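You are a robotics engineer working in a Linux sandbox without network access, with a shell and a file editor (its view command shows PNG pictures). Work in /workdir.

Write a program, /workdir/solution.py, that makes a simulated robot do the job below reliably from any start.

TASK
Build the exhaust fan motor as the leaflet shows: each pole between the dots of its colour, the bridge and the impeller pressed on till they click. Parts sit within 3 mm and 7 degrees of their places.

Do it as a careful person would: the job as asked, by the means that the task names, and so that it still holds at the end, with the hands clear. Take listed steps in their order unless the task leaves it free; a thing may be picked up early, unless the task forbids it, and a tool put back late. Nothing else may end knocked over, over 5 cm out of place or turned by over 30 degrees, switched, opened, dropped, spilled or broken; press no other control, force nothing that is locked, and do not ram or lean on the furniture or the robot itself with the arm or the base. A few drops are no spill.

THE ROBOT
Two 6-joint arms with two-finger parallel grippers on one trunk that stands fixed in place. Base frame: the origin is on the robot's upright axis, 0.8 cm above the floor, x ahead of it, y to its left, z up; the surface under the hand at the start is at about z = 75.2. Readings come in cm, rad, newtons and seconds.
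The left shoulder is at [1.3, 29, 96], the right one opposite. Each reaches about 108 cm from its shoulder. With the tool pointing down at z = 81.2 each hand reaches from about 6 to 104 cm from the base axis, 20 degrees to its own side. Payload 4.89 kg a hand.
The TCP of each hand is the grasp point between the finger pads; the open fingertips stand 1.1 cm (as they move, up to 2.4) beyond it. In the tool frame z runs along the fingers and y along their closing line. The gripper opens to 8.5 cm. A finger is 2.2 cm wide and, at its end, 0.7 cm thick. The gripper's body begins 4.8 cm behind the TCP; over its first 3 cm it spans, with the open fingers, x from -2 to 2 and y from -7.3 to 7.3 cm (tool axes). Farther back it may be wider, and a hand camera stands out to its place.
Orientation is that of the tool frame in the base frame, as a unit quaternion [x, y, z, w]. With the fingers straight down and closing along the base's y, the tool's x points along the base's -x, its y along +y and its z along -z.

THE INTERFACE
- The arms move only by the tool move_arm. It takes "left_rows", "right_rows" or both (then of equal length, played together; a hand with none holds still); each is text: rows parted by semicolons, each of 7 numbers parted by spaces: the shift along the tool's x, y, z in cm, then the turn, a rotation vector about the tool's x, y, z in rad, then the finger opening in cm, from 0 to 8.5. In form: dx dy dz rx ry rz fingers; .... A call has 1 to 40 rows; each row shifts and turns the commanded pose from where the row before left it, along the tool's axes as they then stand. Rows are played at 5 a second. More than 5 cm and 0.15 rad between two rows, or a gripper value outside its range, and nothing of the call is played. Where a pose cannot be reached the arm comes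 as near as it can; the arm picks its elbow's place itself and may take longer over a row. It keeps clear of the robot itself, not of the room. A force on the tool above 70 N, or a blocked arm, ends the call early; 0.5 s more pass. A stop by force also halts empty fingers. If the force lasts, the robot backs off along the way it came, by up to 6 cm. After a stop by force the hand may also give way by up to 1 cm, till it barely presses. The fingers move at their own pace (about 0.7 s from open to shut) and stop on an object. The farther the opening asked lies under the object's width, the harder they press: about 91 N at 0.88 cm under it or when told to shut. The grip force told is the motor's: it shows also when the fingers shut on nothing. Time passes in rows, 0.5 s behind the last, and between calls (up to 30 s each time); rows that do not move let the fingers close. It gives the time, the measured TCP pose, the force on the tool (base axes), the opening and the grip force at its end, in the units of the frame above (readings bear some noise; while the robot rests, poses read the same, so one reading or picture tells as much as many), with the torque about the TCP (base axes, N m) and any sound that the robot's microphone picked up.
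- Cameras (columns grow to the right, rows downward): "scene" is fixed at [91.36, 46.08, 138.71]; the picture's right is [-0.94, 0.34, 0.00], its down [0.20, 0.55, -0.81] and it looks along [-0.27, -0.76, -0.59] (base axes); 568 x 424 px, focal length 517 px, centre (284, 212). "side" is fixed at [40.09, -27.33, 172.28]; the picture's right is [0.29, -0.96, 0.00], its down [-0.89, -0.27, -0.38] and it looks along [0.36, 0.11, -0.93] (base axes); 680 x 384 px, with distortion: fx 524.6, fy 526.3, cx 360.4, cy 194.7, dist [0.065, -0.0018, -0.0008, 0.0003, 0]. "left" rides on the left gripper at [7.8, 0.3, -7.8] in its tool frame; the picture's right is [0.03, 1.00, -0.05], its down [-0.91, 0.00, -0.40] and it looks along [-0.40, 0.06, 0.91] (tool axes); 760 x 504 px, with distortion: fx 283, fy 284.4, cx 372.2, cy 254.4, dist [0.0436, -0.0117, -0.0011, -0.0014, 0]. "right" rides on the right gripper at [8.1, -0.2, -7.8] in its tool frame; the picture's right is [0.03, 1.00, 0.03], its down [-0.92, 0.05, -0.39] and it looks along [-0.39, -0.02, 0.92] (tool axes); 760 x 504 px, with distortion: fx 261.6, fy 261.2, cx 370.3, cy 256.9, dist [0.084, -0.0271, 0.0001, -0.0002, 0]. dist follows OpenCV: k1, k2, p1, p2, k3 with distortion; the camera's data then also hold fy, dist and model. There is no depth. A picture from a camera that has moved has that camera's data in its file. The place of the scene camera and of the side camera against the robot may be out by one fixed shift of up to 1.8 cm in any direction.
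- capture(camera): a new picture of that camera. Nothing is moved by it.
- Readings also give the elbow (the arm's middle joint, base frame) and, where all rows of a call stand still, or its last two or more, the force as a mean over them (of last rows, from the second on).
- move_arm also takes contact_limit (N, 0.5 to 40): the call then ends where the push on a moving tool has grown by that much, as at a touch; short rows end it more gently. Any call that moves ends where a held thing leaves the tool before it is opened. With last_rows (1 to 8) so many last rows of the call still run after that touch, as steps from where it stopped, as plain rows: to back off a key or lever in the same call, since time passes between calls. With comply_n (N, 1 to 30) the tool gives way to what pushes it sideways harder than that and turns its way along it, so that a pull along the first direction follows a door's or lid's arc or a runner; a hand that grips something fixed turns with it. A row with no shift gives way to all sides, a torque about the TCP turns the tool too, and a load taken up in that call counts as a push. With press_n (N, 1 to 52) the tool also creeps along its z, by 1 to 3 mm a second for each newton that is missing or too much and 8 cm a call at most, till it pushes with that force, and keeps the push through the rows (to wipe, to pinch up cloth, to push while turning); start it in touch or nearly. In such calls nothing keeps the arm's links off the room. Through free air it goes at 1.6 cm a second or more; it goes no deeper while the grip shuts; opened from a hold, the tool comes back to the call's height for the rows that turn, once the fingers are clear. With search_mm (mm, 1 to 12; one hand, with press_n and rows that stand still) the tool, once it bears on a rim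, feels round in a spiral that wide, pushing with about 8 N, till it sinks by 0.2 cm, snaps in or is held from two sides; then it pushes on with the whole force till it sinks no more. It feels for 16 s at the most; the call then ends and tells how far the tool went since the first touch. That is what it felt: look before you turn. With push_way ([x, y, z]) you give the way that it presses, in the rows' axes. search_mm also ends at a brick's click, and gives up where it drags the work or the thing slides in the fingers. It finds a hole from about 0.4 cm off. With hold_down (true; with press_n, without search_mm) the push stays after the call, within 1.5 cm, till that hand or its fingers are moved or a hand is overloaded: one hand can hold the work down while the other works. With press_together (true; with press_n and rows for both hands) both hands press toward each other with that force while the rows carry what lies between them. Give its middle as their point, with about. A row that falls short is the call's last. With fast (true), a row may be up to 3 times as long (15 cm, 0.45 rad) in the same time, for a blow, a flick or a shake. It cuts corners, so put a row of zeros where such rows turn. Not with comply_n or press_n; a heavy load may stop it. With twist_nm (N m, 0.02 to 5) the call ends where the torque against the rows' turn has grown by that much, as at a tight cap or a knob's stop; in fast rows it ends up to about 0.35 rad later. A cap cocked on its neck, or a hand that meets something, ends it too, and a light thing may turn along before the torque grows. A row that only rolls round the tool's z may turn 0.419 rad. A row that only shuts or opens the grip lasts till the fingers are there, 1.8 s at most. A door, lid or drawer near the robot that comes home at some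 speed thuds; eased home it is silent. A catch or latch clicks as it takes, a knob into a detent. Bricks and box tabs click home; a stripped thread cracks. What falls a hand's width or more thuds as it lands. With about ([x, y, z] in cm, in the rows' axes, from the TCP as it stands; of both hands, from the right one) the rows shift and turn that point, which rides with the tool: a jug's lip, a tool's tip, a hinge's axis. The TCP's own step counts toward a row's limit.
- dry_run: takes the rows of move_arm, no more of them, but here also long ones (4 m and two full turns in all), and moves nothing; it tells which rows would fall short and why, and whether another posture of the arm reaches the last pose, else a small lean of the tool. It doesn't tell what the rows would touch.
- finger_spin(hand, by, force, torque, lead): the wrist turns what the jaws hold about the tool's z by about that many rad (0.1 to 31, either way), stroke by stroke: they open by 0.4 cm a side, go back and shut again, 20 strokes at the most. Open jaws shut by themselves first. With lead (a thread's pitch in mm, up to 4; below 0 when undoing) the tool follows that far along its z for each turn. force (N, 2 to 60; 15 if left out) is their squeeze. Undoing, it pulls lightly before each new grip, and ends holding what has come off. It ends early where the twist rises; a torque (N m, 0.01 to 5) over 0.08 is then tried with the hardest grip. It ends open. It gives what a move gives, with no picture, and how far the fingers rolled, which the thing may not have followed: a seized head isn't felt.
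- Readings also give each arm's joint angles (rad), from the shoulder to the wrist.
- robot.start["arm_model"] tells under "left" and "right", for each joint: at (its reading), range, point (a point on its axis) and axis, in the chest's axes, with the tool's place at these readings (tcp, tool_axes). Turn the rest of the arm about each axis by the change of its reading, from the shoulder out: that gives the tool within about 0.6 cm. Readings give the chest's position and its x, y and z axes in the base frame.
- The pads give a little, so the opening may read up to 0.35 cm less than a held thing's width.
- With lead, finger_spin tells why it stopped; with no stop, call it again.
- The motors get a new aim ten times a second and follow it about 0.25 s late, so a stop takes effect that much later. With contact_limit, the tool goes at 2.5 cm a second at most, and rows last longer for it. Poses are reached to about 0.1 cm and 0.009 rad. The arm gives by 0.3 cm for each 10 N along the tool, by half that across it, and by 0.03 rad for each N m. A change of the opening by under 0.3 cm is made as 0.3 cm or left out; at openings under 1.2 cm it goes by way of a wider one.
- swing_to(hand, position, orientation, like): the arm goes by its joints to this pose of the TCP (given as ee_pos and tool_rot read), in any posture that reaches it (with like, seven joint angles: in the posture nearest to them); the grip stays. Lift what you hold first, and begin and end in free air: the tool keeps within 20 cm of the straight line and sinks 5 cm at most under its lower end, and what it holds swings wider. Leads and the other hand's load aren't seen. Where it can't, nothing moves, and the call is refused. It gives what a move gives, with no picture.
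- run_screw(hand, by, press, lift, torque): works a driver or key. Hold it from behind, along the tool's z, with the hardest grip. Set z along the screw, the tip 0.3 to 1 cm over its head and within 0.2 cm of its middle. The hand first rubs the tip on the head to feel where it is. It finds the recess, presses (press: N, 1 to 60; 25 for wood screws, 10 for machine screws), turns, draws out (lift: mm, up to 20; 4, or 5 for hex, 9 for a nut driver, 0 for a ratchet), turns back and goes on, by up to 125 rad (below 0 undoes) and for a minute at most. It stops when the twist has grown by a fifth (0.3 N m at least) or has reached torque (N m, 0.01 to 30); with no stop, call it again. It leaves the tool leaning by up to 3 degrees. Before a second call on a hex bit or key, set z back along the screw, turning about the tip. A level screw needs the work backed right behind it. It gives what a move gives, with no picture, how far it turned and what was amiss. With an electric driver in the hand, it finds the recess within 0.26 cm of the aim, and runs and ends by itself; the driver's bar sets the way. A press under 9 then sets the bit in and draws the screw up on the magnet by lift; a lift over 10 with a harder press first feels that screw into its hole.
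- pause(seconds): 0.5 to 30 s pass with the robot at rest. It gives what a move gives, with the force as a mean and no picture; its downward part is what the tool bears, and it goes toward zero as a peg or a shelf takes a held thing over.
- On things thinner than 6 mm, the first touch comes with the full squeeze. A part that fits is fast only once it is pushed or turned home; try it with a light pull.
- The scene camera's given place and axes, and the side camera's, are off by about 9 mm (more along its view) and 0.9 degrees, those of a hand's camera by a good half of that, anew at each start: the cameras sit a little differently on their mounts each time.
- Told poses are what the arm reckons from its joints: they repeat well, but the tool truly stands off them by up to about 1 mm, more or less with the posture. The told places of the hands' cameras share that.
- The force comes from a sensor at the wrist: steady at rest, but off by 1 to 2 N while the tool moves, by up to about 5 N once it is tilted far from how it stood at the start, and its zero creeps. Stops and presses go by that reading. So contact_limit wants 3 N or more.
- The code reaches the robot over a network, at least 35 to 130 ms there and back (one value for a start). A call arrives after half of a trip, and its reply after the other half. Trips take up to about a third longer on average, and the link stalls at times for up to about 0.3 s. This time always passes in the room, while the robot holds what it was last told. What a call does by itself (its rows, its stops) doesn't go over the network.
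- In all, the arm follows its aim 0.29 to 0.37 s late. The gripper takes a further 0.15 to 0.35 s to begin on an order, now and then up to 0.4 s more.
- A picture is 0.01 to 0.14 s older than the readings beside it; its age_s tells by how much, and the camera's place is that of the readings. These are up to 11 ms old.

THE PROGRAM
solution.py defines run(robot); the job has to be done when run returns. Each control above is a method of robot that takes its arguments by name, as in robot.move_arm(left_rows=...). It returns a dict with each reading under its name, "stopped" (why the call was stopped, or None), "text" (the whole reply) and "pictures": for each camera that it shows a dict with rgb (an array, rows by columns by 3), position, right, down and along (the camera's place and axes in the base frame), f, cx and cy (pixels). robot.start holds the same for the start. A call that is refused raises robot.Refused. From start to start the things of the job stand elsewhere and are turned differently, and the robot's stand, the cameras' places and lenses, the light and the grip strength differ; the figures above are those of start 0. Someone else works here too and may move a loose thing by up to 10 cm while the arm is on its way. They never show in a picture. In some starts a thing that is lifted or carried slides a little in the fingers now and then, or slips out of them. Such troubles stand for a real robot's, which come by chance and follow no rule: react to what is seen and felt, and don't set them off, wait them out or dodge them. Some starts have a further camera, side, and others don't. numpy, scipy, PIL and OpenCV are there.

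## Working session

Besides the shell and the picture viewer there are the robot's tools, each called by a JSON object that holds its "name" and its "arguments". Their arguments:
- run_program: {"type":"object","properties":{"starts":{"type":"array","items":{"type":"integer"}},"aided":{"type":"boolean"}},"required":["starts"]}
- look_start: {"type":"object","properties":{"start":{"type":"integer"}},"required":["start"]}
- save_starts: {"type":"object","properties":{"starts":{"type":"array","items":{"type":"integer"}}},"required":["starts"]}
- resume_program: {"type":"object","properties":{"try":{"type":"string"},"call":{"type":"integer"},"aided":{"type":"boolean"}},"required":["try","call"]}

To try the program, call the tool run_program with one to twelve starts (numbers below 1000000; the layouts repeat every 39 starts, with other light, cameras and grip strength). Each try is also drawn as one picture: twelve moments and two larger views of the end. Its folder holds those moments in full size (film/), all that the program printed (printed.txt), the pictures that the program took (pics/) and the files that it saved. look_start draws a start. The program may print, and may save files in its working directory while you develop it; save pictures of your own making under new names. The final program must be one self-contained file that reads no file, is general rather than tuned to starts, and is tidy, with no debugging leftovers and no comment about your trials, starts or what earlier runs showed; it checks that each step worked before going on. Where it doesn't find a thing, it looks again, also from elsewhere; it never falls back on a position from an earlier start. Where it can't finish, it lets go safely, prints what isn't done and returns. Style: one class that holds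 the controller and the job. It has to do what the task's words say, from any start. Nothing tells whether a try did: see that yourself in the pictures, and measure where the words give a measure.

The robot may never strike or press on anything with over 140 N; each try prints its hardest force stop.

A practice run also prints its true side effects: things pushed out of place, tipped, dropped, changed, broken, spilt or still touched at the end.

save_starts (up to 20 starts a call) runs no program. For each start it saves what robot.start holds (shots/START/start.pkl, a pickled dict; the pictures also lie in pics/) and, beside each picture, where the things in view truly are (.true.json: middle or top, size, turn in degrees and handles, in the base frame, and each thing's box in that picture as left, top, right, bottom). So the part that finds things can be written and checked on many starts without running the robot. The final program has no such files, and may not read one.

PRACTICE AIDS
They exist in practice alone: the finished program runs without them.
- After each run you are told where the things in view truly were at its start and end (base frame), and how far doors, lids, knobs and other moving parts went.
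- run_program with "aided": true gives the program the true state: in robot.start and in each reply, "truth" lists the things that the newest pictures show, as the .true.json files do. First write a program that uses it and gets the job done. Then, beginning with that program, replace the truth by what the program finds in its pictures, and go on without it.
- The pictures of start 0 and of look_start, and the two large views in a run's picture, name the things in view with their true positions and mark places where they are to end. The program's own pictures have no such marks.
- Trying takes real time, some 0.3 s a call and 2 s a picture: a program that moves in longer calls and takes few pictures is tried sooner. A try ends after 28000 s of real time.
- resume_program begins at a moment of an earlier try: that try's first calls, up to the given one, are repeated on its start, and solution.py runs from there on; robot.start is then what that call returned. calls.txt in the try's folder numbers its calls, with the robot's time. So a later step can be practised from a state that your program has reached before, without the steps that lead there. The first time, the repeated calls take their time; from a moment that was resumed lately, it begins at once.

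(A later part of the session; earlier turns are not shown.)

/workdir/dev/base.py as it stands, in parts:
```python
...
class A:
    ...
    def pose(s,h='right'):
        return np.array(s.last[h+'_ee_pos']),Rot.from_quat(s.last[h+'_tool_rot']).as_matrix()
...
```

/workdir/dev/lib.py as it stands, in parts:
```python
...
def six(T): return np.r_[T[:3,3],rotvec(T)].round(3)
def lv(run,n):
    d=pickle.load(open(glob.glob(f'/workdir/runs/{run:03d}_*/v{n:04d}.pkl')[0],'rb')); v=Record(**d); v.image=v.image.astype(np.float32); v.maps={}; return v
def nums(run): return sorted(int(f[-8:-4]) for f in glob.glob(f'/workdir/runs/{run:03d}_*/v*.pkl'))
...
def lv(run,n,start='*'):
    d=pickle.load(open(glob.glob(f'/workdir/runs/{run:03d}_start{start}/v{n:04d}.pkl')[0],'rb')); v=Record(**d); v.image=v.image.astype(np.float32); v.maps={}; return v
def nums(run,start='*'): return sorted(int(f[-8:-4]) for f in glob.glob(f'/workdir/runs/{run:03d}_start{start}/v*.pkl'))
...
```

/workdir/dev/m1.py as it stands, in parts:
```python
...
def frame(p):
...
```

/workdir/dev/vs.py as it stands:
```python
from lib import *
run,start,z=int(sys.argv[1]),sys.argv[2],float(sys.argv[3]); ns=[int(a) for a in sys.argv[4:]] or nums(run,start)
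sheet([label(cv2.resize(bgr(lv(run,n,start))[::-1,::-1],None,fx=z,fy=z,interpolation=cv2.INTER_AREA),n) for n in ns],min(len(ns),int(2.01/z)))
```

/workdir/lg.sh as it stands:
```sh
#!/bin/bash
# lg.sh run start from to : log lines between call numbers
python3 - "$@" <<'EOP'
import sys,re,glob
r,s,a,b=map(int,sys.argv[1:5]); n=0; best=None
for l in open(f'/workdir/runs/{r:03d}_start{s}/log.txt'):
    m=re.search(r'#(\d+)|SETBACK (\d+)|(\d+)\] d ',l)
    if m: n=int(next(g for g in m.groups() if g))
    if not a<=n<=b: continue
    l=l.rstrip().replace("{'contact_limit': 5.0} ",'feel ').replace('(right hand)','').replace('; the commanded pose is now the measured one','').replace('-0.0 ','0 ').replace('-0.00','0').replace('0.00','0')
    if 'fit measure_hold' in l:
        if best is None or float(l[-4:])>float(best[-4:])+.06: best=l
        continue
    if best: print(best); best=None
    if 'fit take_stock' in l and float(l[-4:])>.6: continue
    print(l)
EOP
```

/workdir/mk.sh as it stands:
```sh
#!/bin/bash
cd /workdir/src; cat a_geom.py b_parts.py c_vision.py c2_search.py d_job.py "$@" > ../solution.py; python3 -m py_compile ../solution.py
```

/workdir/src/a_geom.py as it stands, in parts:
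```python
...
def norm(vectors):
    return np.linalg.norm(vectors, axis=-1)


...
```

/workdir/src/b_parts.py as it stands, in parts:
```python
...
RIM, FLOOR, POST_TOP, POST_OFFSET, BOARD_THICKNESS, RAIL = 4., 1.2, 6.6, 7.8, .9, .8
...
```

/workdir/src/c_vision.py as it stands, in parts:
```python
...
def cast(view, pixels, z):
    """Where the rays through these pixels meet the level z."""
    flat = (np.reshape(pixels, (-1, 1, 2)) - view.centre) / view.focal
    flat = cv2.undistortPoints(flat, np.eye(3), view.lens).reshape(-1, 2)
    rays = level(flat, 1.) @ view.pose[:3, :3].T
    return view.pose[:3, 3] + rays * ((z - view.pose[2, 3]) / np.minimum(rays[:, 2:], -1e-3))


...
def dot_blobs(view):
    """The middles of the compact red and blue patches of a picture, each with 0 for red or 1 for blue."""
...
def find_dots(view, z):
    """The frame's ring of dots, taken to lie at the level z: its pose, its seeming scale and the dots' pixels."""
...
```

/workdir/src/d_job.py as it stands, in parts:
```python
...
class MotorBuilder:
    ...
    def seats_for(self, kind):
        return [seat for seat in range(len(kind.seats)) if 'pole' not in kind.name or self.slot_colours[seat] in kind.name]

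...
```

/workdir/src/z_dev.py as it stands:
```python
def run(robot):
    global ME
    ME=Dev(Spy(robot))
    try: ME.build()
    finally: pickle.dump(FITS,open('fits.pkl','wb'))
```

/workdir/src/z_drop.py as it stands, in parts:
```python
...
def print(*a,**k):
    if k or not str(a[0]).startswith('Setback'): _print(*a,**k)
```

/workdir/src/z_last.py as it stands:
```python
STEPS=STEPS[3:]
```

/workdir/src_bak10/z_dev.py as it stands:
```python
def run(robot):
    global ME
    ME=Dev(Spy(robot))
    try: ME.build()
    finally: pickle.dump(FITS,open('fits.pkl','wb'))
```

{"name": "resume_program", "arguments": {"try": "019_start13", "call": 373, "aided": true}}

```text
start 13: the program ran to its end; ended at 1539 s after 249 calls; force stops 0; side effects: none; picture: runs/020_start13/film.png
truly, at the start (base frame, cm): red wound pole middle [60.6, -12.1, 79.6], turned -167.0 degrees; fibre separator middle [80.0, -10.7, 80.1], turned -167.0 degrees; blue wound pole middle [62.0, -21.6, 79.6], turned -87.0 degrees; fibre separator middle [80.1, -15.1, 80.1], turned 175.0 degrees; red wound pole middle [68.2, -21.8, 79.6], turned 174.0 degrees; fibre separator middle [79.9, -20.2, 80.1], turned -178.0 degrees; blue wound pole middle [67.2, -15.1, 79.6], turned -170.0 degrees; fibre separator middle [79.4, -22.1, 80.1], turned 180.0 degrees; cage rotor middle [54.1, -43.6, 81.6], turned -54.0 degrees; bearing bridge middle [81.9, -37.8, 79.2], turned -88.0 degrees; green impeller middle [75.0, -54.5, 79.1], turned -178.0 degrees; right emergency stop head middle [64.3, -2.5, 79.0], turned to -0.0 degrees (shut 0.0, open 45.0); right emergency stop middle [64.3, -2.5, 78.6], slid to -0.0 (shut 0.0, open 0.5); right start button middle [61.7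, 0.2, 77.6], slid to -0.0 (shut 0.0, open 0.4); small green screwdriver middle [57.9, 11.1, 77.3], turned 62.0 degrees; rusty wound stator middle [70.4, 1.4, 82.6], turned -157.0 degrees
truly, at the end (base frame, cm): red wound pole middle [55.3, -40.1, 80.6], turned -112.0 degrees; fibre separator middle [58.6, -40.5, 81.4], turned -66.0 degrees; blue wound pole middle [52.9, -34.5, 80.4], turned 157.0 degrees; fibre separator middle [61.1, -33.9, 81.7], turned -156.0 degrees; red wound pole middle [58.5, -32.0, 80.9], turned 69.0 degrees; fibre separator middle [54.6, -31.6, 81.1], turned -66.0 degrees; blue wound pole middle [60.9, -37.5, 81.1], turned -24.0 degrees; fibre separator middle [52.2, -37.9, 80.8], turned 24.0 degrees; cage rotor middle [56.0, -33.5, 81.7], turned 5.0 degrees; bearing bridge middle [51.5, -24.0, 78.0], turned 173.0 degrees; green impeller middle [46.7, -32.7, 80.4], turned 172.0 degrees; motor frame middle [56.8, -36.0, 81.4], turned -156.0 degrees; exhaust fan board middle [71.0, -36.1, 77.8], turned -88.0 degrees; right pause button middle [61.5, -5.6, 77.6], slid to -0.0 (shut 0.0, open 0.4); right emergency stop head middle [64.3, -2.5, 79.0], turned to -0.0 degrees (shut 0.0, open 45.0); right emergency stop middle [64.3, -2.5, 78.6], slid to -0.0 (shut 0.0, open 0.5)
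truly, parts that move: right emergency stop head turns from 0 (shut) to 45 (open) degrees: -0 at the start, -0 to -0 on the way, -0 at the end; right emergency stop slides from 0 (shut) to 5 (open) mm: -0 at the start, -0 to -0 on the way, -0 at the end; right start button slides from 0 (shut) to 4 (open) mm: -0 at the start, -0 to -0 on the way, -0 at the end; right pause button slides from 0 (shut) to 4 (open) mm: -0 at the start, -0 to -0 on the way, -0 at the end
Setback: the impeller is caught on something.
Setback: the impeller is caught on something.
Setback: a pressed-on part came off.
Setback: the impeller is no longer where it was.
Setback: the frame is no longer where it was.
Setback: the impeller is no longer where it was.
Setback: the frame is no longer where it was.
Setback: the impeller is no longer where it was.
Setback: the frame is no longer where it was.
Setback: the impeller is no longer where it was.
Setback: the frame is no longer where it was.
Setback: the impeller is no longer where it was.
Setback: the frame is no longer where it was.
Setback: the impeller is no longer where it was.
Setback: the frame is no longer where it was.
Stopped: a step could not be finished.
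Not done: 2 x red pole not in place; 2 x blue pole not in place; 4 x separator not in place; 1 x rotor not in place; 1 x bridge not in place; 1 x impeller not in place.
```

```bash
cd /workdir && ./lg.sh 20 13 0 110 | cut -c1-200
```

```text
   find impeller in 12: 3.44 -10.46 2.23 / -0.3 28.9 -107.1 merit 0.75 14s
== take impeller #31 from 3.43 -10.43 2.23 / -0.6 29.0 -107.1 seat 0 c2.3 w3.54 o4.7 tip[0.1 0.1 1.7] t11/23 r1.1/-0.4
   fit take impeller [33] d -0.01 0.02 0 / 0 0.0 0.0 share 0.77
  #34 t1041.8 feel at [72.29, -47.11, 83.41] off 0.05 F [-0.4, 0.1, 0.8] g 4.73 0.1 []
  #36 t1046.0 {'contact_limit': 9.0} at [72.81, -48.01, 84.46] off 0 F [-0.7, -0.1, -0.3] g 3.47 67.5 ["stopped in row 7 : CONTACT"]
  #37 t1047.8 {'contact_limit': 20.0} at [72.43, -47.16, 83.59] off 0.21 F [0.9, -4.7, 3.3] g 3.47 68.1 []
!! SETBACK 39 the impeller is caught on something
   fit follow_frame frame [43] d 0 0.01 -0.01 / 0 0.0 0.0 share 0.60
== take impeller #47 from 3.53 -10.43 2.20 / -0.4 28.8 -106.4 seat 0 c2.7 w3.54 o4.7 tip[0.1 0.1 1.7] t10/23 r1.1/-0.4
   fit take impeller [49] d 0.03 0.03 0.02 / 0 0 0.0 share 0.75
  #50 t1076.0 feel at [72.4, -47.15, 83.44] off 0.06 F [-0.5, -0.2, 0.3] g 4.73 0.0 []
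  #52 t1080.2 {'contact_limit': 9.0} at [72.83, -47.94, 84.47] off 0 F [-0.5, 0.2, 0.2] g 3.44 66.6 ["stopped in row 7 : CONTACT"]
  #53 t1082.0 {'contact_limit': 20.0} at [72.49, -47.27, 83.53] off 0.22 F [0.6, -3.1, 4.1] g 3.44 66.9 []
!! SETBACK 55 the impeller is caught on something
   fit follow_frame frame [59] d 0 0 -0.01 / 0 0.0 0.0 share 0.60
== take impeller #63 from 3.63 -10.58 2.15 / -0.1 28.0 -105.2 seat 0 c2.8 w3.54 o4.7 tip[0.1 0.1 1.7] t9/22 r1.0/-0.4
   fit take impeller [65] d -0.01 0.02 0 / 0 0 0.0 share 0.78
  #66 t1110.6 feel at [72.55, -47.19, 83.35] off 0.07 F [-0.9, -0.4, 0.2] g 4.73 0.0 []
  #68 t1114.8 {'contact_limit': 9.0} at [73.05, -48.11, 84.56] off 0 F [-0.7, 0.0, 0.5] g 3.47 67.1 ['heard: pop', "stopped in row 7 : CONTACT"]
!! SETBACK 68 a pressed-on part came off
  #71 t1123.1 feel at [45.84, -32.36, 84.84] off 0 F [-0.5, -0.9, 0.8] g 3.47 66.5 ["stopped in row 6 : CONTACT"]
   fit follow_frame frame [75] d 0 0 0 / 0.0 0.0 0.0 share 0.11
   fit follow_frame frame [75] d -0.08 0.04 0 / 0 0 0 share 0.35
   fit follow_frame frame [75] d 0.03 0.07 0 / 0 0.0 0 share 0.37
   fit take_stock impeller [77, 79] d 0.01 0.03 -0.01 / -0.8 1.3 0.1 share 0.17
   find impeller in 2: -21.80 4.63 1.64 / 36.1 -4.6 -124.0 merit 0.88 3s
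!! SETBACK 79 the impeller is no longer where it was
   fit follow_frame frame [83] d 0 0 0 / 0.0 0.0 0.0 share 0.10
   fit follow_frame frame [83] d -0.07 0.04 0 / 0 0 -0.1 share 0.34
   fit follow_frame frame [83] d 0.04 0.08 0 / 0 0.0 0.1 share 0.37
!! shove impeller #87 from -21.80 4.62 1.65 / 36.1 -4.5 -124.0 tip [-29.378   4.423  -0.494] way [1.    0.029 0.   ] tilt 0 0s
  #89 t1167.9 feel at [38.18, -32.64, 79.33] off 0.04 F [-1.0, -0.4, 0.9] g 0.0 69.3 []
  #90 t1171.0 {'contact_limit': 9.0} at [42.76, -32.45, 79.33] off 0.07 F [-1.2, -0.6, 0.1] g 0.0 69.3 []
   find impeller in 3: -19.14 4.22 2.60 / -1.4 -41.6 -1.9 merit 0.87 5s
== take impeller #101 from -19.15 4.23 2.63 / -1.4 -41.4 -1.8 seat 0 c2.2 w3.54 o4.7 tip[-0.2  0.   1.7] t8/33 r-0.1/0.1
   fit take impeller [103] d 0 -0.03 0 / 0.0 0.0 0.0 share 0.94
  #104 t1206.0 feel at [46.89, -32.5, 83.52] off 0.02 F [-0.3, -0.5, 1.1] g 4.73 0.1 []
  #106 t1210.0 {'contact_limit': 9.0} at [46.93, -32.5, 84.99] off 0.07 F [-0.2, -0.5, -0.4] g 3.47 67.5 []
  held 3.47 67.5
   fit measure_hold impeller [108] d -0.03 0.02 -0.07 / -0.1 -0.8 -0.2 share 0.85
   fit follow_frame frame [108] d 0.06 -0.03 0 / 0.0 0.0 0 share 0.15
!! SETBACK 108 the frame is no longer where it was
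  #110 t1223.3 {} at [46.71, -31.53, 86.09] off 0.36 F [-2.0, -1.3, 12.0] g 3.47 67.7 []
```

```bash
cd /workdir && cat > src/z_last1.py <<'EOF'
_gb=MotorBuilder.get_bearings
def gb(s):
    v=_gb(s)
    for k in s.kinds.values():
        if k.name not in LOOSE:
            for seat in s.seats_for(k): s.parts.append(Record(kind=k,pose=s.frame@k.seats[seat],seat=seat,tries=0))
            if k.clicks: s.clicked_on.add(k.name)
    return v
MotorBuilder.get_bearings=gb
LOOSE=['impeller']
EOF
echo "LOOSE=['bridge','impeller']" > src/z_last.py; ./mk.sh y_dev.py z_last1.py z_dev.py
```

```text
(no output)
```

{"name": "resume_program", "arguments": {"try": "019_start13", "call": 373, "aided": true}}

```text
start 13: the program ran to its end; ended at 1103 s after 57 calls; force stops 0; side effects: none; picture: runs/021_start13/film.png
truly, at the start (base frame, cm): red wound pole middle [60.6, -12.1, 79.6], turned -167.0 degrees; fibre separator middle [80.0, -10.7, 80.1], turned -167.0 degrees; blue wound pole middle [62.0, -21.6, 79.6], turned -87.0 degrees; fibre separator middle [80.1, -15.1, 80.1], turned 175.0 degrees; red wound pole middle [68.2, -21.8, 79.6], turned 174.0 degrees; fibre separator middle [79.9, -20.2, 80.1], turned -178.0 degrees; blue wound pole middle [67.2, -15.1, 79.6], turned -170.0 degrees; fibre separator middle [79.4, -22.1, 80.1], turned 180.0 degrees; cage rotor middle [54.1, -43.6, 81.6], turned -54.0 degrees; bearing bridge middle [81.9, -37.8, 79.2], turned -88.0 degrees; green impeller middle [75.0, -54.5, 79.1], turned -178.0 degrees; right emergency stop head middle [64.3, -2.5, 79.0], turned to -0.0 degrees (shut 0.0, open 45.0); right emergency stop middle [64.3, -2.5, 78.6], slid to -0.0 (shut 0.0, open 0.5); right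 start button middle [61.7, 0.2, 77.6], slid to -0.0 (shut 0.0, open 0.4); small green screwdriver middle [57.9, 11.1, 77.3], turned 62.0 degrees; rusty wound stator middle [70.4, 1.4, 82.6], turned -157.0 degrees
truly, at the end (base frame, cm): red wound pole middle [70.9, -39.2, 80.8], turned -43.0 degrees; fibre separator middle [72.6, -36.0, 81.4], turned 2.0 degrees; blue wound pole middle [64.9, -39.3, 80.8], turned -133.0 degrees; fibre separator middle [67.6, -31.4, 81.4], turned -88.0 degrees; red wound pole middle [64.7, -33.2, 80.8], turned 137.0 degrees; fibre separator middle [62.8, -36.3, 81.4], turned 2.0 degrees; blue wound pole middle [70.7, -33.0, 80.8], turned 47.0 degrees; fibre separator middle [67.9, -41.1, 81.4], turned 92.0 degrees; cage rotor middle [67.8, -36.1, 83.2], turned -19.0 degrees; bearing bridge middle [67.7, -36.2, 85.2], turned -88.0 degrees; green impeller middle [67.8, -36.3, 87.9], turned -87.0 degrees; motor frame middle [67.7, -36.2, 81.5], turned -88.0 degrees; exhaust fan board middle [71.0, -36.1, 77.8], turned -88.0 degrees; right pause button middle [61.5, -5.6, 77.6], slid to -0.0 (shut 0.0, open 0.4); right emergency stop head middle [64.3, -2.5, 79.0], turned to -0.0 degrees (shut 0.0, open 45.0); right emergency stop middle [64.3, -2.5, 78.6], slid to -0.0 (shut 0.0, open 0.5)
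truly, parts that move: right emergency stop head turns from 0 (shut) to 45 (open) degrees: -0 at the start, -0 to -0 on the way, -0 at the end; right emergency stop slides from 0 (shut) to 5 (open) mm: -0 at the start, -0 to -0 on the way, -0 at the end; right start button slides from 0 (shut) to 4 (open) mm: -0 at the start, -0 to -0 on the way, -0 at the end; right pause button slides from 0 (shut) to 4 (open) mm: -0 at the start, -0 to -0 on the way, -0 at the end
The motor is built.
```

```bash
cd /workdir && ./lg.sh 21 13 0 110 | cut -c1-200
```

```text
   find impeller in 12: 3.45 -10.45 2.24 / -0.4 28.9 -107.0 merit 0.78 17s
== take impeller #31 from 3.42 -10.44 2.22 / -0.5 29.0 -107.1 seat 0 c2.3 w3.54 o4.7 tip[0.1 0.1 1.7] t10/23 r1.1/-0.4
   fit take impeller [33] d -0.02 0.04 0.01 / 0.0 0.0 0 share 0.83
  #34 t1045.2 feel at [72.34, -47.1, 83.38] off 0.04 F [-0.7, -0.1, 0.1] g 4.73 0.1 []
  #36 t1050.9 {'contact_limit': 9.0} at [74.05, -48.09, 87.93] off 0.02 F [-0.8, -0.4, -0.3] g 3.44 67.1 []
  held 3.44 67.1
   fit measure_hold impeller [38] d -0.01 0 0.02 / -0.3 -0.3 0.3 share 0.77
   fit follow_frame frame [38] d 0 0.02 -0.02 / 0 0 0.0 share 0.91
  #40 t1062.6 feel at [66.95, -36.37, 90.35] off 0 F [0.3, -1.4, 1.4] g 3.47 67.8 ["stopped in row 20 : CONTACT"]
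   err -0.05 -0.01 0.16 / 0 0.0 0.0
  #41 t1064.6 {'press_n': 9} at [66.97, -36.38, 90.34] off 0 F [-0.4, -0.9, 8.9] g 3.47 67.5 []
  #42 t1066.6 {'press_n': 2} at [66.96, -36.39, 90.35] off 0 F [0.3, -0.7, 2.9] g 3.47 67.2 []
   fit check_seated impeller [45] d -0.02 0.08 0.09 / 0 0.1 0.9 share 0.83
   fit check_seated impeller [45] d -0.03 0.07 0 / -0.1 0.1 0.9 share 0.86
  seated 0 -0.08 0 0.09 / -0.1 0.0 72.9
  #48 t1082.3 feel at [67.73, -36.08, 91.93] off 0 F [-0.6, -0.6, 1.0] g 0.0 62.7 ["stopped in row 18 : CONTACT"]
  #49 t1084.3 {'press_n': 25} at [67.79, -36.1, 91.89] off 0 F [-2.9, 0.5, 25.1] g 0.0 77.0 []
  #50 t1086.3 {'press_n': 35} at [67.8, -36.08, 91.88] off 0 F [-3.8, -1.4, 33.7] g 0.0 76.7 []
  #51 t1088.3 {'press_n': 44} at [67.83, -36.07, 91.86] off 0 F [-4.9, -0.9, 43.9] g 0.0 77.0 []
  #52 t1090.2 {'press_n': 52} at [67.79, -36.08, 91.79] off 0 F [-7.8, -1.2, 53.0] g 0.0 75.5 ['heard: snap']
  #53 t1092.2 {'press_n': 2} at [67.77, -36.1, 91.81] off 0 F [0.1, -0.1, 2.9] g 0.0 62.3 []
   fit follow_frame frame [56] d 0.03 -0.01 -0.01 / 0.0 0 0 share 0.91
   fit review impeller [56] d 0.02 -0.03 -0.06 / -0.2 0 0.1 share 0.89
```

```bash
cd /workdir && ls runs | tail -3 && ./mk.sh y_dev.py z_dev.py && awk 'length>120' solution.py | wc -l && awk 'length>130' src/[a-d]*.py | wc -l
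```

```text
019_start9
020_start13
021_start13
45
3
```

{"name": "run_program", "arguments": {"starts": [15,16,17,19,20,21]}}

```text
start 15: the program ran to its end; ended at 525 s after 246 calls; force stops 0; side effects: none; picture: runs/022_start15/film.png
truly, at the start (base frame, cm): red wound pole middle [78.5, -6.1, 78.1], turned -119.0 degrees; fibre separator middle [86.8, -3.3, 78.6], turned 178.0 degrees; blue wound pole middle [79.2, -13.5, 78.1], turned 173.0 degrees; fibre separator middle [87.6, -9.8, 78.6], turned 180.0 degrees; red wound pole middle [70.6, -13.2, 78.1], turned 78.0 degrees; fibre separator middle [87.3, -13.7, 78.6], turned -179.0 degrees; blue wound pole middle [70.0, -5.7, 78.1], turned 13.0 degrees; fibre separator middle [87.1, -18.7, 78.6], turned -159.0 degrees; cage rotor middle [61.5, -33.3, 80.1], turned 50.0 degrees; bearing bridge middle [89.0, -29.6, 77.7], turned -89.0 degrees; green impeller middle [82.1, -45.8, 77.6], turned -179.0 degrees; right start button middle [69.6, 8.7, 76.2], slid to -0.0 (shut 0.0, open 0.4); small green screwdriver middle [66.6, 20.2, 76.0], turned 86.0 degrees; right emergency stop head middle [72.2, 5.9, 77.6], turned to -0.0 degrees (shut 0.0, open 45.0); right pause button middle [69.3, 2.9, 76.2], slid to -0.0 (shut 0.0, open 0.4); right emergency stop middle [72.2, 5.9, 77.2], slid to -0.0 (shut 0.0, open 0.5)
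truly, at the end (base frame, cm): red wound pole middle [78.2, -30.7, 79.3], turned -44.0 degrees; fibre separator middle [70.4, -27.9, 79.9], turned -179.0 degrees; blue wound pole middle [78.2, -24.8, 79.3], turned 46.0 degrees; fibre separator middle [79.9, -27.7, 79.9], turned -179.0 degrees; red wound pole middle [72.2, -24.9, 79.3], turned 136.0 degrees; fibre separator middle [75.3, -32.6, 79.9], turned 91.0 degrees; blue wound pole middle [72.3, -30.8, 79.3], turned -134.0 degrees; fibre separator middle [74.9, -23.0, 79.9], turned -89.0 degrees; cage rotor middle [75.2, -27.8, 81.6], turned 23.0 degrees; bearing bridge middle [75.2, -27.8, 83.6], turned -89.0 degrees; green impeller middle [75.2, -27.9, 86.3], turned -89.0 degrees; motor frame middle [75.2, -27.8, 80.0], turned -89.0 degrees; exhaust fan board middle [78.4, -27.7, 76.3], turned -89.0 degrees; right pause button middle [69.3, 2.9, 76.2], slid to -0.0 (shut 0.0, open 0.4); right emergency stop head middle [72.2, 5.9, 77.6], turned to -0.0 degrees (shut 0.0, open 45.0); right emergency stop middle [72.2, 5.9, 77.2], slid to -0.0 (shut 0.0, open 0.5)
truly, parts that move: right start button slides from 0 (shut) to 4 (open) mm: -0 at the start, -0 to -0 on the way, -0 at the end; right emergency stop head turns from 0 (shut) to 45 (open) degrees: -0 at the start, -0 to -0 on the way, -0 at the end; right pause button slides from 0 (shut) to 4 (open) mm: -0 at the start, -0 to -0 on the way, -0 at the end; right emergency stop slides from 0 (shut) to 5 (open) mm: -0 at the start, -0 to -0 on the way, -0 at the end
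Setback: the red pole slipped out of the fingers.
Setback: the red pole slipped out of the fingers.
The motor is built.

start 16: the program ran to its end; ended at 541 s after 222 calls; force stops 0; side effects: none; picture: runs/022_start16/film.png
truly, at the start (base frame, cm): red wound pole middle [65.2, -14.4, 79.2], turned 87.0 degrees; fibre separator middle [84.4, -15.5, 79.7], turned 175.0 degrees; blue wound pole middle [66.7, -19.9, 79.2], turned 114.0 degrees; fibre separator middle [84.3, -17.5, 79.7], turned -175.0 degrees; red wound pole middle [72.1, -16.3, 79.2], turned -128.0 degrees; fibre separator middle [83.7, -24.0, 79.7], turned 159.0 degrees; blue wound pole middle [73.5, -21.7, 79.2], turned -8.0 degrees; fibre separator middle [82.2, -28.1, 79.7], turned -179.0 degrees; cage rotor middle [53.7, -50.7, 81.2], turned 125.0 degrees; bearing bridge middle [83.5, -40.0, 78.8], turned -95.0 degrees; green impeller middle [75.0, -55.2, 78.7], turned 175.0 degrees; right pause button middle [67.5, -5.6, 77.3], slid to -0.0 (shut 0.0, open 0.4); right emergency stop head middle [70.7, -2.9, 78.7], turned to -0.0 degrees (shut 0.0, open 45.0); right start button middle [68.5, 0.1, 77.3], slid to -0.0 (shut 0.0, open 0.4); right emergency stop middle [70.7, -2.9, 78.3], slid to -0.0 (shut 0.0, open 0.5); small green screwdriver middle [68.0, 18.4, 77.1], turned 94.0 degrees
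truly, at the end (base frame, cm): red wound pole middle [67.4, -33.5, 80.4], turned 129.0 degrees; fibre separator middle [74.8, -37.1, 80.9], turned 175.0 degrees; blue wound pole middle [73.3, -34.0, 80.4], turned 40.0 degrees; fibre separator middle [65.4, -36.3, 80.9], turned 175.0 degrees; red wound pole middle [72.8, -39.9, 80.4], turned -50.0 degrees; fibre separator middle [70.5, -32.0, 80.9], turned -95.0 degrees; blue wound pole middle [66.9, -39.4, 80.4], turned -140.0 degrees; fibre separator middle [69.7, -41.4, 80.9], turned 85.0 degrees; cage rotor middle [70.1, -36.7, 82.7], turned -148.0 degrees; bearing bridge middle [70.1, -36.7, 84.7], turned -95.0 degrees; green impeller middle [70.0, -36.9, 87.3], turned -95.0 degrees; motor frame middle [70.1, -36.7, 81.0], turned -95.0 degrees; exhaust fan board middle [73.3, -37.0, 77.4], turned -95.0 degrees; right pause button middle [67.5, -5.6, 77.3], slid to -0.0 (shut 0.0, open 0.4); right emergency stop head middle [70.7, -2.9, 78.7], turned to -0.0 degrees (shut 0.0, open 45.0); right emergency stop middle [70.7, -2.9, 78.3], slid to -0.0 (shut 0.0, open 0.5)
truly, parts that move: right pause button slides from 0 (shut) to 4 (open) mm: -0 at the start, -0 to -0 on the way, -0 at the end; right emergency stop head turns from 0 (shut) to 45 (open) degrees: -0 at the start, -0 to -0 on the way, -0 at the end; right start button slides from 0 (shut) to 4 (open) mm: -0 at the start, -0 to -0 on the way, -0 at the end; right emergency stop slides from 0 (shut) to 5 (open) mm: -0 at the start, -0 to -0 on the way, -0 at the end
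The motor is built.

start 17: the program ran to its end; ended at 492 s after 222 calls; force stops 0; side effects: none; picture: runs/022_start17/film.png
truly, at the start (base frame, cm): red wound pole middle [72.0, -18.9, 78.4], turned 155.0 degrees; fibre separator middle [89.3, -18.2, 78.9], turned -176.0 degrees; blue wound pole middle [70.6, -25.6, 78.4], turned -35.0 degrees; fibre separator middle [88.5, -22.4, 78.9], turned 166.0 degrees; red wound pole middle [80.2, -26.3, 78.4], turned 147.0 degrees; fibre separator middle [88.6, -29.3, 78.9], turned -173.0 degrees; blue wound pole middle [76.7, -22.3, 78.4], turned 146.0 degrees; fibre separator middle [89.9, -32.0, 78.9], turned 179.0 degrees; cage rotor middle [61.9, -52.3, 80.4], turned 39.0 degrees; bearing bridge middle [90.3, -44.6, 78.0], turned -92.0 degrees; green impeller middle [82.4, -60.5, 77.9], turned 178.0 degrees; small green screwdriver middle [70.2, 7.1, 76.2], turned 78.0 degrees; right start button middle [73.2, -5.3, 76.5], slid to -0.0 (shut 0.0, open 0.4); right emergency stop head middle [75.6, -8.2, 77.9], turned to -0.0 degrees (shut 0.0, open 45.0); right pause button middle [72.5, -11.0, 76.5], slid to -0.0 (shut 0.0, open 0.4); right emergency stop middle [75.6, -8.2, 77.4], slid to -0.0 (shut 0.0, open 0.5)
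truly, at the end (base frame, cm): red wound pole middle [73.8, -38.9, 79.6], turned 133.0 degrees; fibre separator middle [76.4, -46.7, 80.1], turned 88.0 degrees; blue wound pole middle [73.5, -44.8, 79.6], turned -137.0 degrees; fibre separator middle [76.8, -37.2, 80.1], turned 88.0 degrees; red wound pole middle [79.5, -45.1, 79.6], turned -47.0 degrees; fibre separator middle [71.7, -41.8, 80.1], turned 178.0 degrees; blue wound pole middle [79.7, -39.1, 79.6], turned 43.0 degrees; fibre separator middle [81.4, -42.2, 80.1], turned 178.0 degrees; cage rotor middle [76.6, -42.0, 81.9], turned 9.0 degrees; bearing bridge middle [76.6, -42.0, 83.9], turned -93.0 degrees; green impeller middle [76.6, -42.2, 86.6], turned -92.0 degrees; motor frame middle [76.6, -42.0, 80.2], turned -92.0 degrees; exhaust fan board middle [79.8, -42.1, 76.6], turned -92.0 degrees; right pause button middle [72.5, -11.0, 76.5], slid to -0.0 (shut 0.0, open 0.4); right emergency stop head middle [75.6, -8.2, 77.9], turned to -0.0 degrees (shut 0.0, open 45.0); right emergency stop middle [75.6, -8.2, 77.4], slid to -0.0 (shut 0.0, open 0.5)
truly, parts that move: right start button slides from 0 (shut) to 4 (open) mm: -0 at the start, -0 to -0 on the way, -0 at the end; right emergency stop head turns from 0 (shut) to 45 (open) degrees: -0 at the start, -0 to -0 on the way, -0 at the end; right pause button slides from 0 (shut) to 4 (open) mm: -0 at the start, -0 to -0 on the way, -0 at the end; right emergency stop slides from 0 (shut) to 5 (open) mm: -0 at the start, -0 to -0 on the way, -0 at the end
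The motor is built.

start 19: the program ran to its end; ended at 19 s after 9 calls; force stops 0; side effects: none; picture: runs/022_start19/film.png
truly, at the start (base frame, cm): red wound pole middle [74.5, -24.1, 78.4], turned -104.0 degrees; fibre separator middle [91.3, -14.8, 78.9], turned -175.0 degrees; blue wound pole middle [82.4, -25.7, 78.4], turned -143.0 degrees; fibre separator middle [92.3, -20.1, 78.9], turned -170.0 degrees; red wound pole middle [79.7, -17.3, 78.4], turned -63.0 degrees; fibre separator middle [92.7, -23.5, 78.9], turned -158.0 degrees; blue wound pole middle [73.4, -16.3, 78.4], turned 79.0 degrees; fibre separator middle [92.4, -27.4, 78.9], turned 173.0 degrees; cage rotor middle [65.9, -49.5, 80.4], turned -115.0 degrees; bearing bridge middle [94.7, -39.4, 78.0], turned -85.0 degrees; green impeller middle [88.7, -56.0, 77.9], turned -175.0 degrees; small green screwdriver middle [67.3, 5.6, 81.9], turned -31.0 degrees; right start button middle [72.9, -2.4, 76.4], slid to -0.0 (shut 0.0, open 0.4); wound stator middle [78.5, 29.5, 89.5], turned 136.0 degrees; right emergency stop head middle [75.6, -5.0, 77.8], turned to -0.0 degrees (shut 0.0, open 45.0); right emergency stop middle [75.6, -5.0, 77.4], slid to -0.0 (shut 0.0, open 0.5)
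truly, at the end (base frame, cm): red wound pole middle [74.5, -24.1, 78.4], turned -104.0 degrees; fibre separator middle [91.3, -14.8, 78.9], turned -175.0 degrees; blue wound pole middle [82.4, -25.7, 78.4], turned -143.0 degrees; fibre separator middle [92.3, -20.1, 78.9], turned -170.0 degrees; red wound pole middle [79.7, -17.3, 78.4], turned -63.0 degrees; fibre separator middle [92.7, -23.5, 78.9], turned -158.0 degrees; blue wound pole middle [73.4, -16.3, 78.4], turned 79.0 degrees; fibre separator middle [92.4, -27.4, 78.9], turned 173.0 degrees; cage rotor middle [65.9, -49.5, 80.4], turned -115.0 degrees; bearing bridge middle [94.7, -39.4, 78.0], turned -85.0 degrees; green impeller middle [88.7, -56.0, 77.9], turned -175.0 degrees; motor frame middle [80.7, -38.4, 80.2], turned -85.0 degrees; exhaust fan board middle [83.9, -38.2, 76.6], turned -85.0 degrees; exhaust fan leaflet middle [108.6, -40.2, 88.7], turned -85.0 degrees; right pause button middle [72.9, -8.2, 76.4], slid to -0.0 (shut 0.0, open 0.4); right emergency stop head middle [75.6, -5.0, 77.8], turned to -0.0 degrees (shut 0.0, open 45.0)
truly, parts that move: right start button slides from 0 (shut) to 4 (open) mm: -0 at the start, -0 to -0 on the way, -0 at the end; right emergency stop head turns from 0 (shut) to 45 (open) degrees: -0 at the start, -0 to -0 on the way, -0 at the end; right emergency stop slides from 0 (shut) to 5 (open) mm: -0 at the start, -0 to -0 on the way, -0 at the end; right pause button slides from 0 (shut) to 4 (open) mm: -0 at the start, -0 to -0 on the way, -0 at the end
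Stopped: the dots on the frame were not made out.
Not done: nothing is built.

start 20: the program ran to its end; ended at 507 s after 235 calls; force stops 0; side effects: none; picture: runs/022_start20/film.png
truly, at the start (base frame, cm): red wound pole middle [67.8, -29.4, 79.7], turned 1.0 degrees; fibre separator middle [77.7, -20.7, 80.2], turned 161.0 degrees; blue wound pole middle [63.8, -23.8, 79.7], turned 110.0 degrees; fibre separator middle [76.4, -23.7, 80.2], turned 178.0 degrees; red wound pole middle [59.1, -30.2, 79.7], turned 83.0 degrees; fibre separator middle [76.4, -30.6, 80.2], turned 175.0 degrees; blue wound pole middle [57.6, -22.1, 79.7], turned -62.0 degrees; fibre separator middle [76.0, -36.2, 80.2], turned -179.0 degrees; cage rotor middle [50.1, -57.8, 81.7], turned 42.0 degrees; bearing bridge middle [76.9, -47.0, 79.3], turned -93.0 degrees; green impeller middle [68.7, -62.7, 79.2], turned 177.0 degrees; motor frame middle [63.1, -44.2, 81.5], turned -93.0 degrees; right start button middle [60.3, -7.4, 77.7], slid to -0.0 (shut 0.0, open 0.4); right emergency stop head middle [62.6, -10.3, 79.1], turned to -0.0 degrees (shut 0.0, open 45.0); small green screwdriver middle [60.1, 5.3, 77.5], turned 62.0 degrees; right emergency stop middle [62.6, -10.3, 78.7], slid to -0.0 (shut 0.0, open 0.5)
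truly, at the end (base frame, cm): red wound pole middle [66.0, -47.4, 80.9], turned -48.0 degrees; fibre separator middle [58.3, -43.9, 81.4], turned 177.0 degrees; blue wound pole middle [66.3, -41.4, 80.9], turned 42.0 degrees; fibre separator middle [67.9, -44.5, 81.4], turned 177.0 degrees; red wound pole middle [60.4, -41.0, 80.9], turned 131.0 degrees; fibre separator middle [62.8, -49.0, 81.4], turned 87.0 degrees; blue wound pole middle [60.0, -47.0, 80.9], turned -139.0 degrees; fibre separator middle [63.4, -39.4, 81.4], turned 87.0 degrees; cage rotor middle [63.2, -44.2, 83.2], turned 75.0 degrees; bearing bridge middle [63.1, -44.2, 85.2], turned -93.0 degrees; green impeller middle [63.2, -44.4, 87.8], turned -93.0 degrees; motor frame middle [63.1, -44.2, 81.5], turned -93.0 degrees; exhaust fan board middle [66.4, -44.4, 77.9], turned -93.0 degrees; right pause button middle [59.5, -13.2, 77.7], slid to -0.0 (shut 0.0, open 0.4); right emergency stop head middle [62.6, -10.3, 79.1], turned to -0.0 degrees (shut 0.0, open 45.0); right emergency stop middle [62.6, -10.3, 78.7], slid to -0.0 (shut 0.0, open 0.5)
truly, parts that move: right start button slides from 0 (shut) to 4 (open) mm: -0 at the start, -0 to -0 on the way, -0 at the end; right emergency stop head turns from 0 (shut) to 45 (open) degrees: -0 at the start, -0 to -0 on the way, -0 at the end; right emergency stop slides from 0 (shut) to 5 (open) mm: -0 at the start, -0 to -0 on the way, -0 at the end; right pause button slides from 0 (shut) to 4 (open) mm: -0 at the start, -0 to -0 on the way, -0 at the end
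The motor is built.

start 21: the program ran to its end; ended at 576 s after 237 calls; force stops 0; side effects: none; picture: runs/022_start21/film.png
truly, at the start (base frame, cm): red wound pole middle [61.5, -14.5, 78.5], turned 158.0 degrees; fibre separator middle [78.9, -16.3, 79.0], turned -176.0 degrees; blue wound pole middle [62.2, -19.2, 78.5], turned 149.0 degrees; fibre separator middle [80.8, -19.3, 79.0], turned -165.0 degrees; red wound pole middle [70.1, -24.6, 78.5], turned -25.0 degrees; fibre separator middle [80.5, -21.7, 79.0], turned -176.0 degrees; blue wound pole middle [72.2, -18.1, 78.5], turned -161.0 degrees; fibre separator middle [80.7, -23.9, 79.0], turned -180.0 degrees; cage rotor middle [56.0, -50.6, 80.4], turned -78.0 degrees; bearing bridge middle [82.9, -37.7, 78.1], turned -86.0 degrees; green impeller middle [77.2, -53.1, 78.0], turned -176.0 degrees; right emergency stop head middle [65.1, -3.1, 78.1], turned to -0.0 degrees (shut 0.0, open 45.0); right start button middle [62.4, -0.5, 76.8], slid to -0.0 (shut 0.0, open 0.4); right emergency stop middle [65.1, -3.1, 77.7], slid to -0.0 (shut 0.0, open 0.5); right pause button middle [62.4, -6.3, 76.8], slid to -0.0 (shut 0.0, open 0.4); small green screwdriver middle [58.8, 13.1, 76.6], turned 86.0 degrees
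truly, at the end (base frame, cm): red wound pole middle [67.1, -34.1, 79.6], turned 139.0 degrees; fibre separator middle [70.3, -41.1, 80.1], turned 93.0 degrees; blue wound pole middle [72.6, -33.7, 79.6], turned 49.0 degrees; fibre separator middle [69.7, -32.2, 80.1], turned -86.0 degrees; red wound pole middle [73.0, -39.2, 79.6], turned -44.0 degrees; fibre separator middle [74.5, -36.3, 80.1], turned 4.0 degrees; blue wound pole middle [67.4, -39.6, 79.6], turned -130.0 degrees; fibre separator middle [65.5, -37.0, 80.1], turned -177.0 degrees; cage rotor middle [70.0, -36.6, 81.7], turned -77.0 degrees; bearing bridge middle [70.0, -36.6, 83.6], turned -86.0 degrees; green impeller middle [70.0, -36.8, 86.1], turned -86.0 degrees; motor frame middle [70.0, -36.6, 80.2], turned -86.0 degrees; exhaust fan board middle [73.0, -36.4, 76.8], turned -86.0 degrees; right pause button middle [62.4, -6.3, 76.8], slid to -0.0 (shut 0.0, open 0.4); wound stator middle [68.6, 31.3, 89.9], turned 135.0 degrees; right emergency stop head middle [65.1, -3.1, 78.1], turned to -0.0 degrees (shut 0.0, open 45.0)
truly, parts that move: right emergency stop head turns from 0 (shut) to 45 (open) degrees: -0 at the start, -0 to -0 on the way, -0 at the end; right start button slides from 0 (shut) to 4 (open) mm: -0 at the start, -0 to -0 on the way, -0 at the end; right emergency stop slides from 0 (shut) to 5 (open) mm: -0 at the start, -0 to -0 on the way, -0 at the end; right pause button slides from 0 (shut) to 4 (open) mm: -0 at the start, -0 to -0 on the way, -0 at the end
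Setback: the red pole slipped out of the fingers.
The motor is built.
```

```bash
cd /workdir/dev && python3 vs.py 22 19 1.0; cat lib.py
```

```text
import pickle,glob,json,time,sys,os
exec(''.join(open(f'/workdir/src/{n}.py').read() for n in('a_geom','b_parts','c_vision','c2_search','d_job')))
np.set_printoptions(precision=3, suppress=True, linewidth=200)
def six(T): return np.r_[T[:3,3],rotvec(T)].round(3)
def lv(run,n):
    d=pickle.load(open(glob.glob(f'/workdir/runs/{run:03d}_*/v{n:04d}.pkl')[0],'rb')); v=Record(**d); v.image=v.image.astype(np.float32); v.maps={}; return v
def nums(run): return sorted(int(f[-8:-4]) for f in glob.glob(f'/workdir/runs/{run:03d}_*/v*.pkl'))
def bgr(v): return v.image[...,::-1].astype(np.uint8)
def draw(v,items,zoom=4,pad=15,others=(),size=None):
    px=np.vstack([seen_edges(v,b,p,others)[1] for b,p in items])
    if not len(px): return np.zeros((10,10,3),np.uint8)
    lo=np.maximum(px.min(0)-pad,0).astype(int); hi=(px.max(0)+pad).astype(int)
    im=v.image[lo[1]:hi[1],lo[0]:hi[0],::-1].astype(np.uint8)
    if size: zoom=size/max(im.shape[:2])
    im=cv2.resize(im,None,fx=zoom,fy=zoom,interpolation=cv2.INTER_CUBIC)
    for q in (px-lo+.5)*zoom-.5: cv2.circle(im,(int(round(q[0])),int(round(q[1]))),1 if zoom>2.5 else 0,(0,255,0),-1)
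    return im
def sheet(ims,cols,fn='/workdir/pics/m.png'):
    h=max(i.shape[0] for i in ims); w=max(i.shape[1] for i in ims)
    ims=[np.pad(i,((0,h-i.shape[0]),(0,w-i.shape[1]),(0,0))) for i in ims]
    while len(ims)%cols: ims.append(ims[0]*0)
    cv2.imwrite(fn,np.vstack([np.hstack(ims[i:i+cols]) for i in range(0,len(ims),cols)]))
def label(im,t):
    im=np.ascontiguousarray(im); cv2.putText(im,str(t),(4,16),0,.55,(0,0,0),3); cv2.putText(im,str(t),(4,16),0,.55,(0,255,255),1); return im
def lv(run,n,start='*'):
    d=pickle.load(open(glob.glob(f'/workdir/runs/{run:03d}_start{start}/v{n:04d}.pkl')[0],'rb')); v=Record(**d); v.image=v.image.astype(np.float32); v.maps={}; return v
def nums(run,start='*'): return sorted(int(f[-8:-4]) for f in glob.glob(f'/workdir/runs/{run:03d}_start{start}/v*.pkl'))
NAMES={'red wound pole':'red pole','blue wound pole':'blue pole','fibre separator':'separator','cage rotor':'rotor','bearing bridge':'bridge','green impeller':'impeller'}
def world(run,start,upto=21):
    st=pickle.load(open(f'/workdir/shots/{start%39}/start.pkl','rb'))
    s=MotorBuilder(Record(start=st)); V=[lv(run,n,start) for n in nums(run,start) if n<=upto]
    s.brackets=[inverse(v.tool)@v.told for v in V]
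    s.station=s.frame=find_dots(V[1],80.7).pose; s.calibrate(V); s.calibrate(V)
    return s,V
def trueparts(s,truth):
    out=[]
    for t in truth:
        if t['name'] in NAMES:
            k=s.kinds[NAMES[t['name']]]; T=shift(*t['centre'][:2],s.station[2,3])@turn(Z*np.radians(t['yaw']))
            if 'pole' in k.name: T=T@shift(-.43,0,0)
            if k.name=='rotor': T[2,3]=t['centre'][2]-4.87*s.scale
            if k.name=='bridge': T=T@shift(0,0,.8*s.scale)@turn(Z*PI/2)
            if k.name=='impeller': T=T@shift(-.2,0,0)
            out.append(Record(kind=k,pose=T,seat=None,t=t))
    return out
_lv=lv
def lv(run,n,start='*'):
    v=_lv(run,n,start)
    if not hasattr(v.screens[0][0].solids[0],'corners'):
        g=2*(abs(v.screens[0][0].solids[0].middle[1])-.375); v.screens=[(Record(solids=hand_shape(g).solids[4:]),v.screens[0][1])]
    return v
```

View /workdir/pics/m.png

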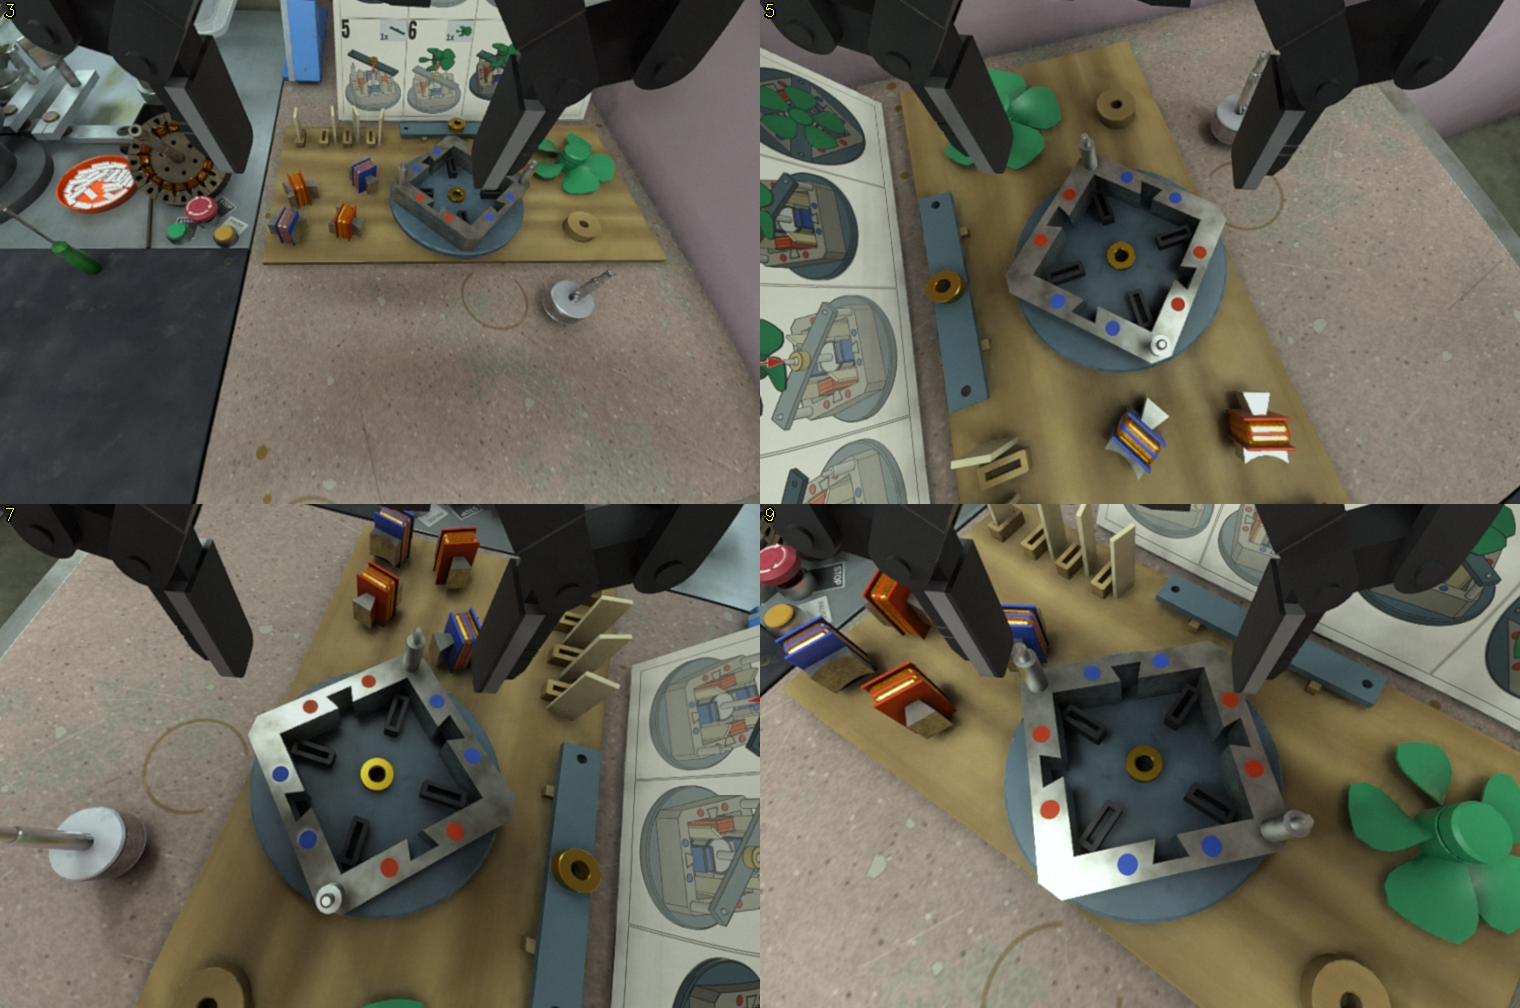

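```bash
cd /workdir/dev && cat > t28.py <<'EOF'
from lib import *
V=[lv(22,n,19) for n in nums(22,19)]
d0=find_dots(V[0],80.7); print(six(d0.pose),d0.scale,d0.which,d0.merit)
for v in V:
    b=dot_blobs(v); d=find_dots(v,d0.pose[2,3]+RIM); print(v.n,len(b),d and (six(d.pose),d.scale,d.which,d.merit))
    print(np.c_[b.round(0),cast(v,b[:,:2],80.7)[:,:2].round(1)][norm(cast(v,b[:,:2],80.7)[:,:2]-[80.7,-38.4])<9])
EOF
python3 t28.py
```

```text
[ 79.962 -37.943  76.736   0.      0.      0.094] 0.9909314649939708 [0 1 2 3 4 5] 5.851468787729209
3 8 (array([ 79.927, -37.93 ,  76.777,   0.   ,   0.   ,   0.094]), np.float64(0.9897412270232588), array([0, 1, 2, 3, 4, 5]), np.float64(5.851647193093193))
[[311.  286.    0.   74.2 -36. ]
 [340.  306.    0.   77.  -32.6]
 [269.  286.    1.   74.7 -40.9]
 [250.  307.    1.   78.1 -43.7]
 [343.  335.    1.   81.9 -32.2]
 [322.  352.    1.   85.3 -35. ]]
5 13 None
[[407.  175.    1.   82.8 -32.4]
 [462.  202.    1.   86.1 -35.1]
 [344.  306.    1.   75.7 -40.9]
 [393.  326.    1.   79.  -43.6]]
7 9 None
[[391.  326.    0.   77.8 -33.7]
 [451.  168.    1.   78.8 -44.5]
 [479.  233.    1.   75.5 -41.8]
 [287.  252.    1.   85.9 -36. ]
 [322.  306.    1.   82.6 -33.3]]
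9 8 None
[[392.  143.    1.   75.1 -41.4]
 [308.  161.    1.   78.3 -44.1]
 [428.  335.    1.   82.1 -33. ]
 [359.  346.    1.   85.4 -35.7]]
```

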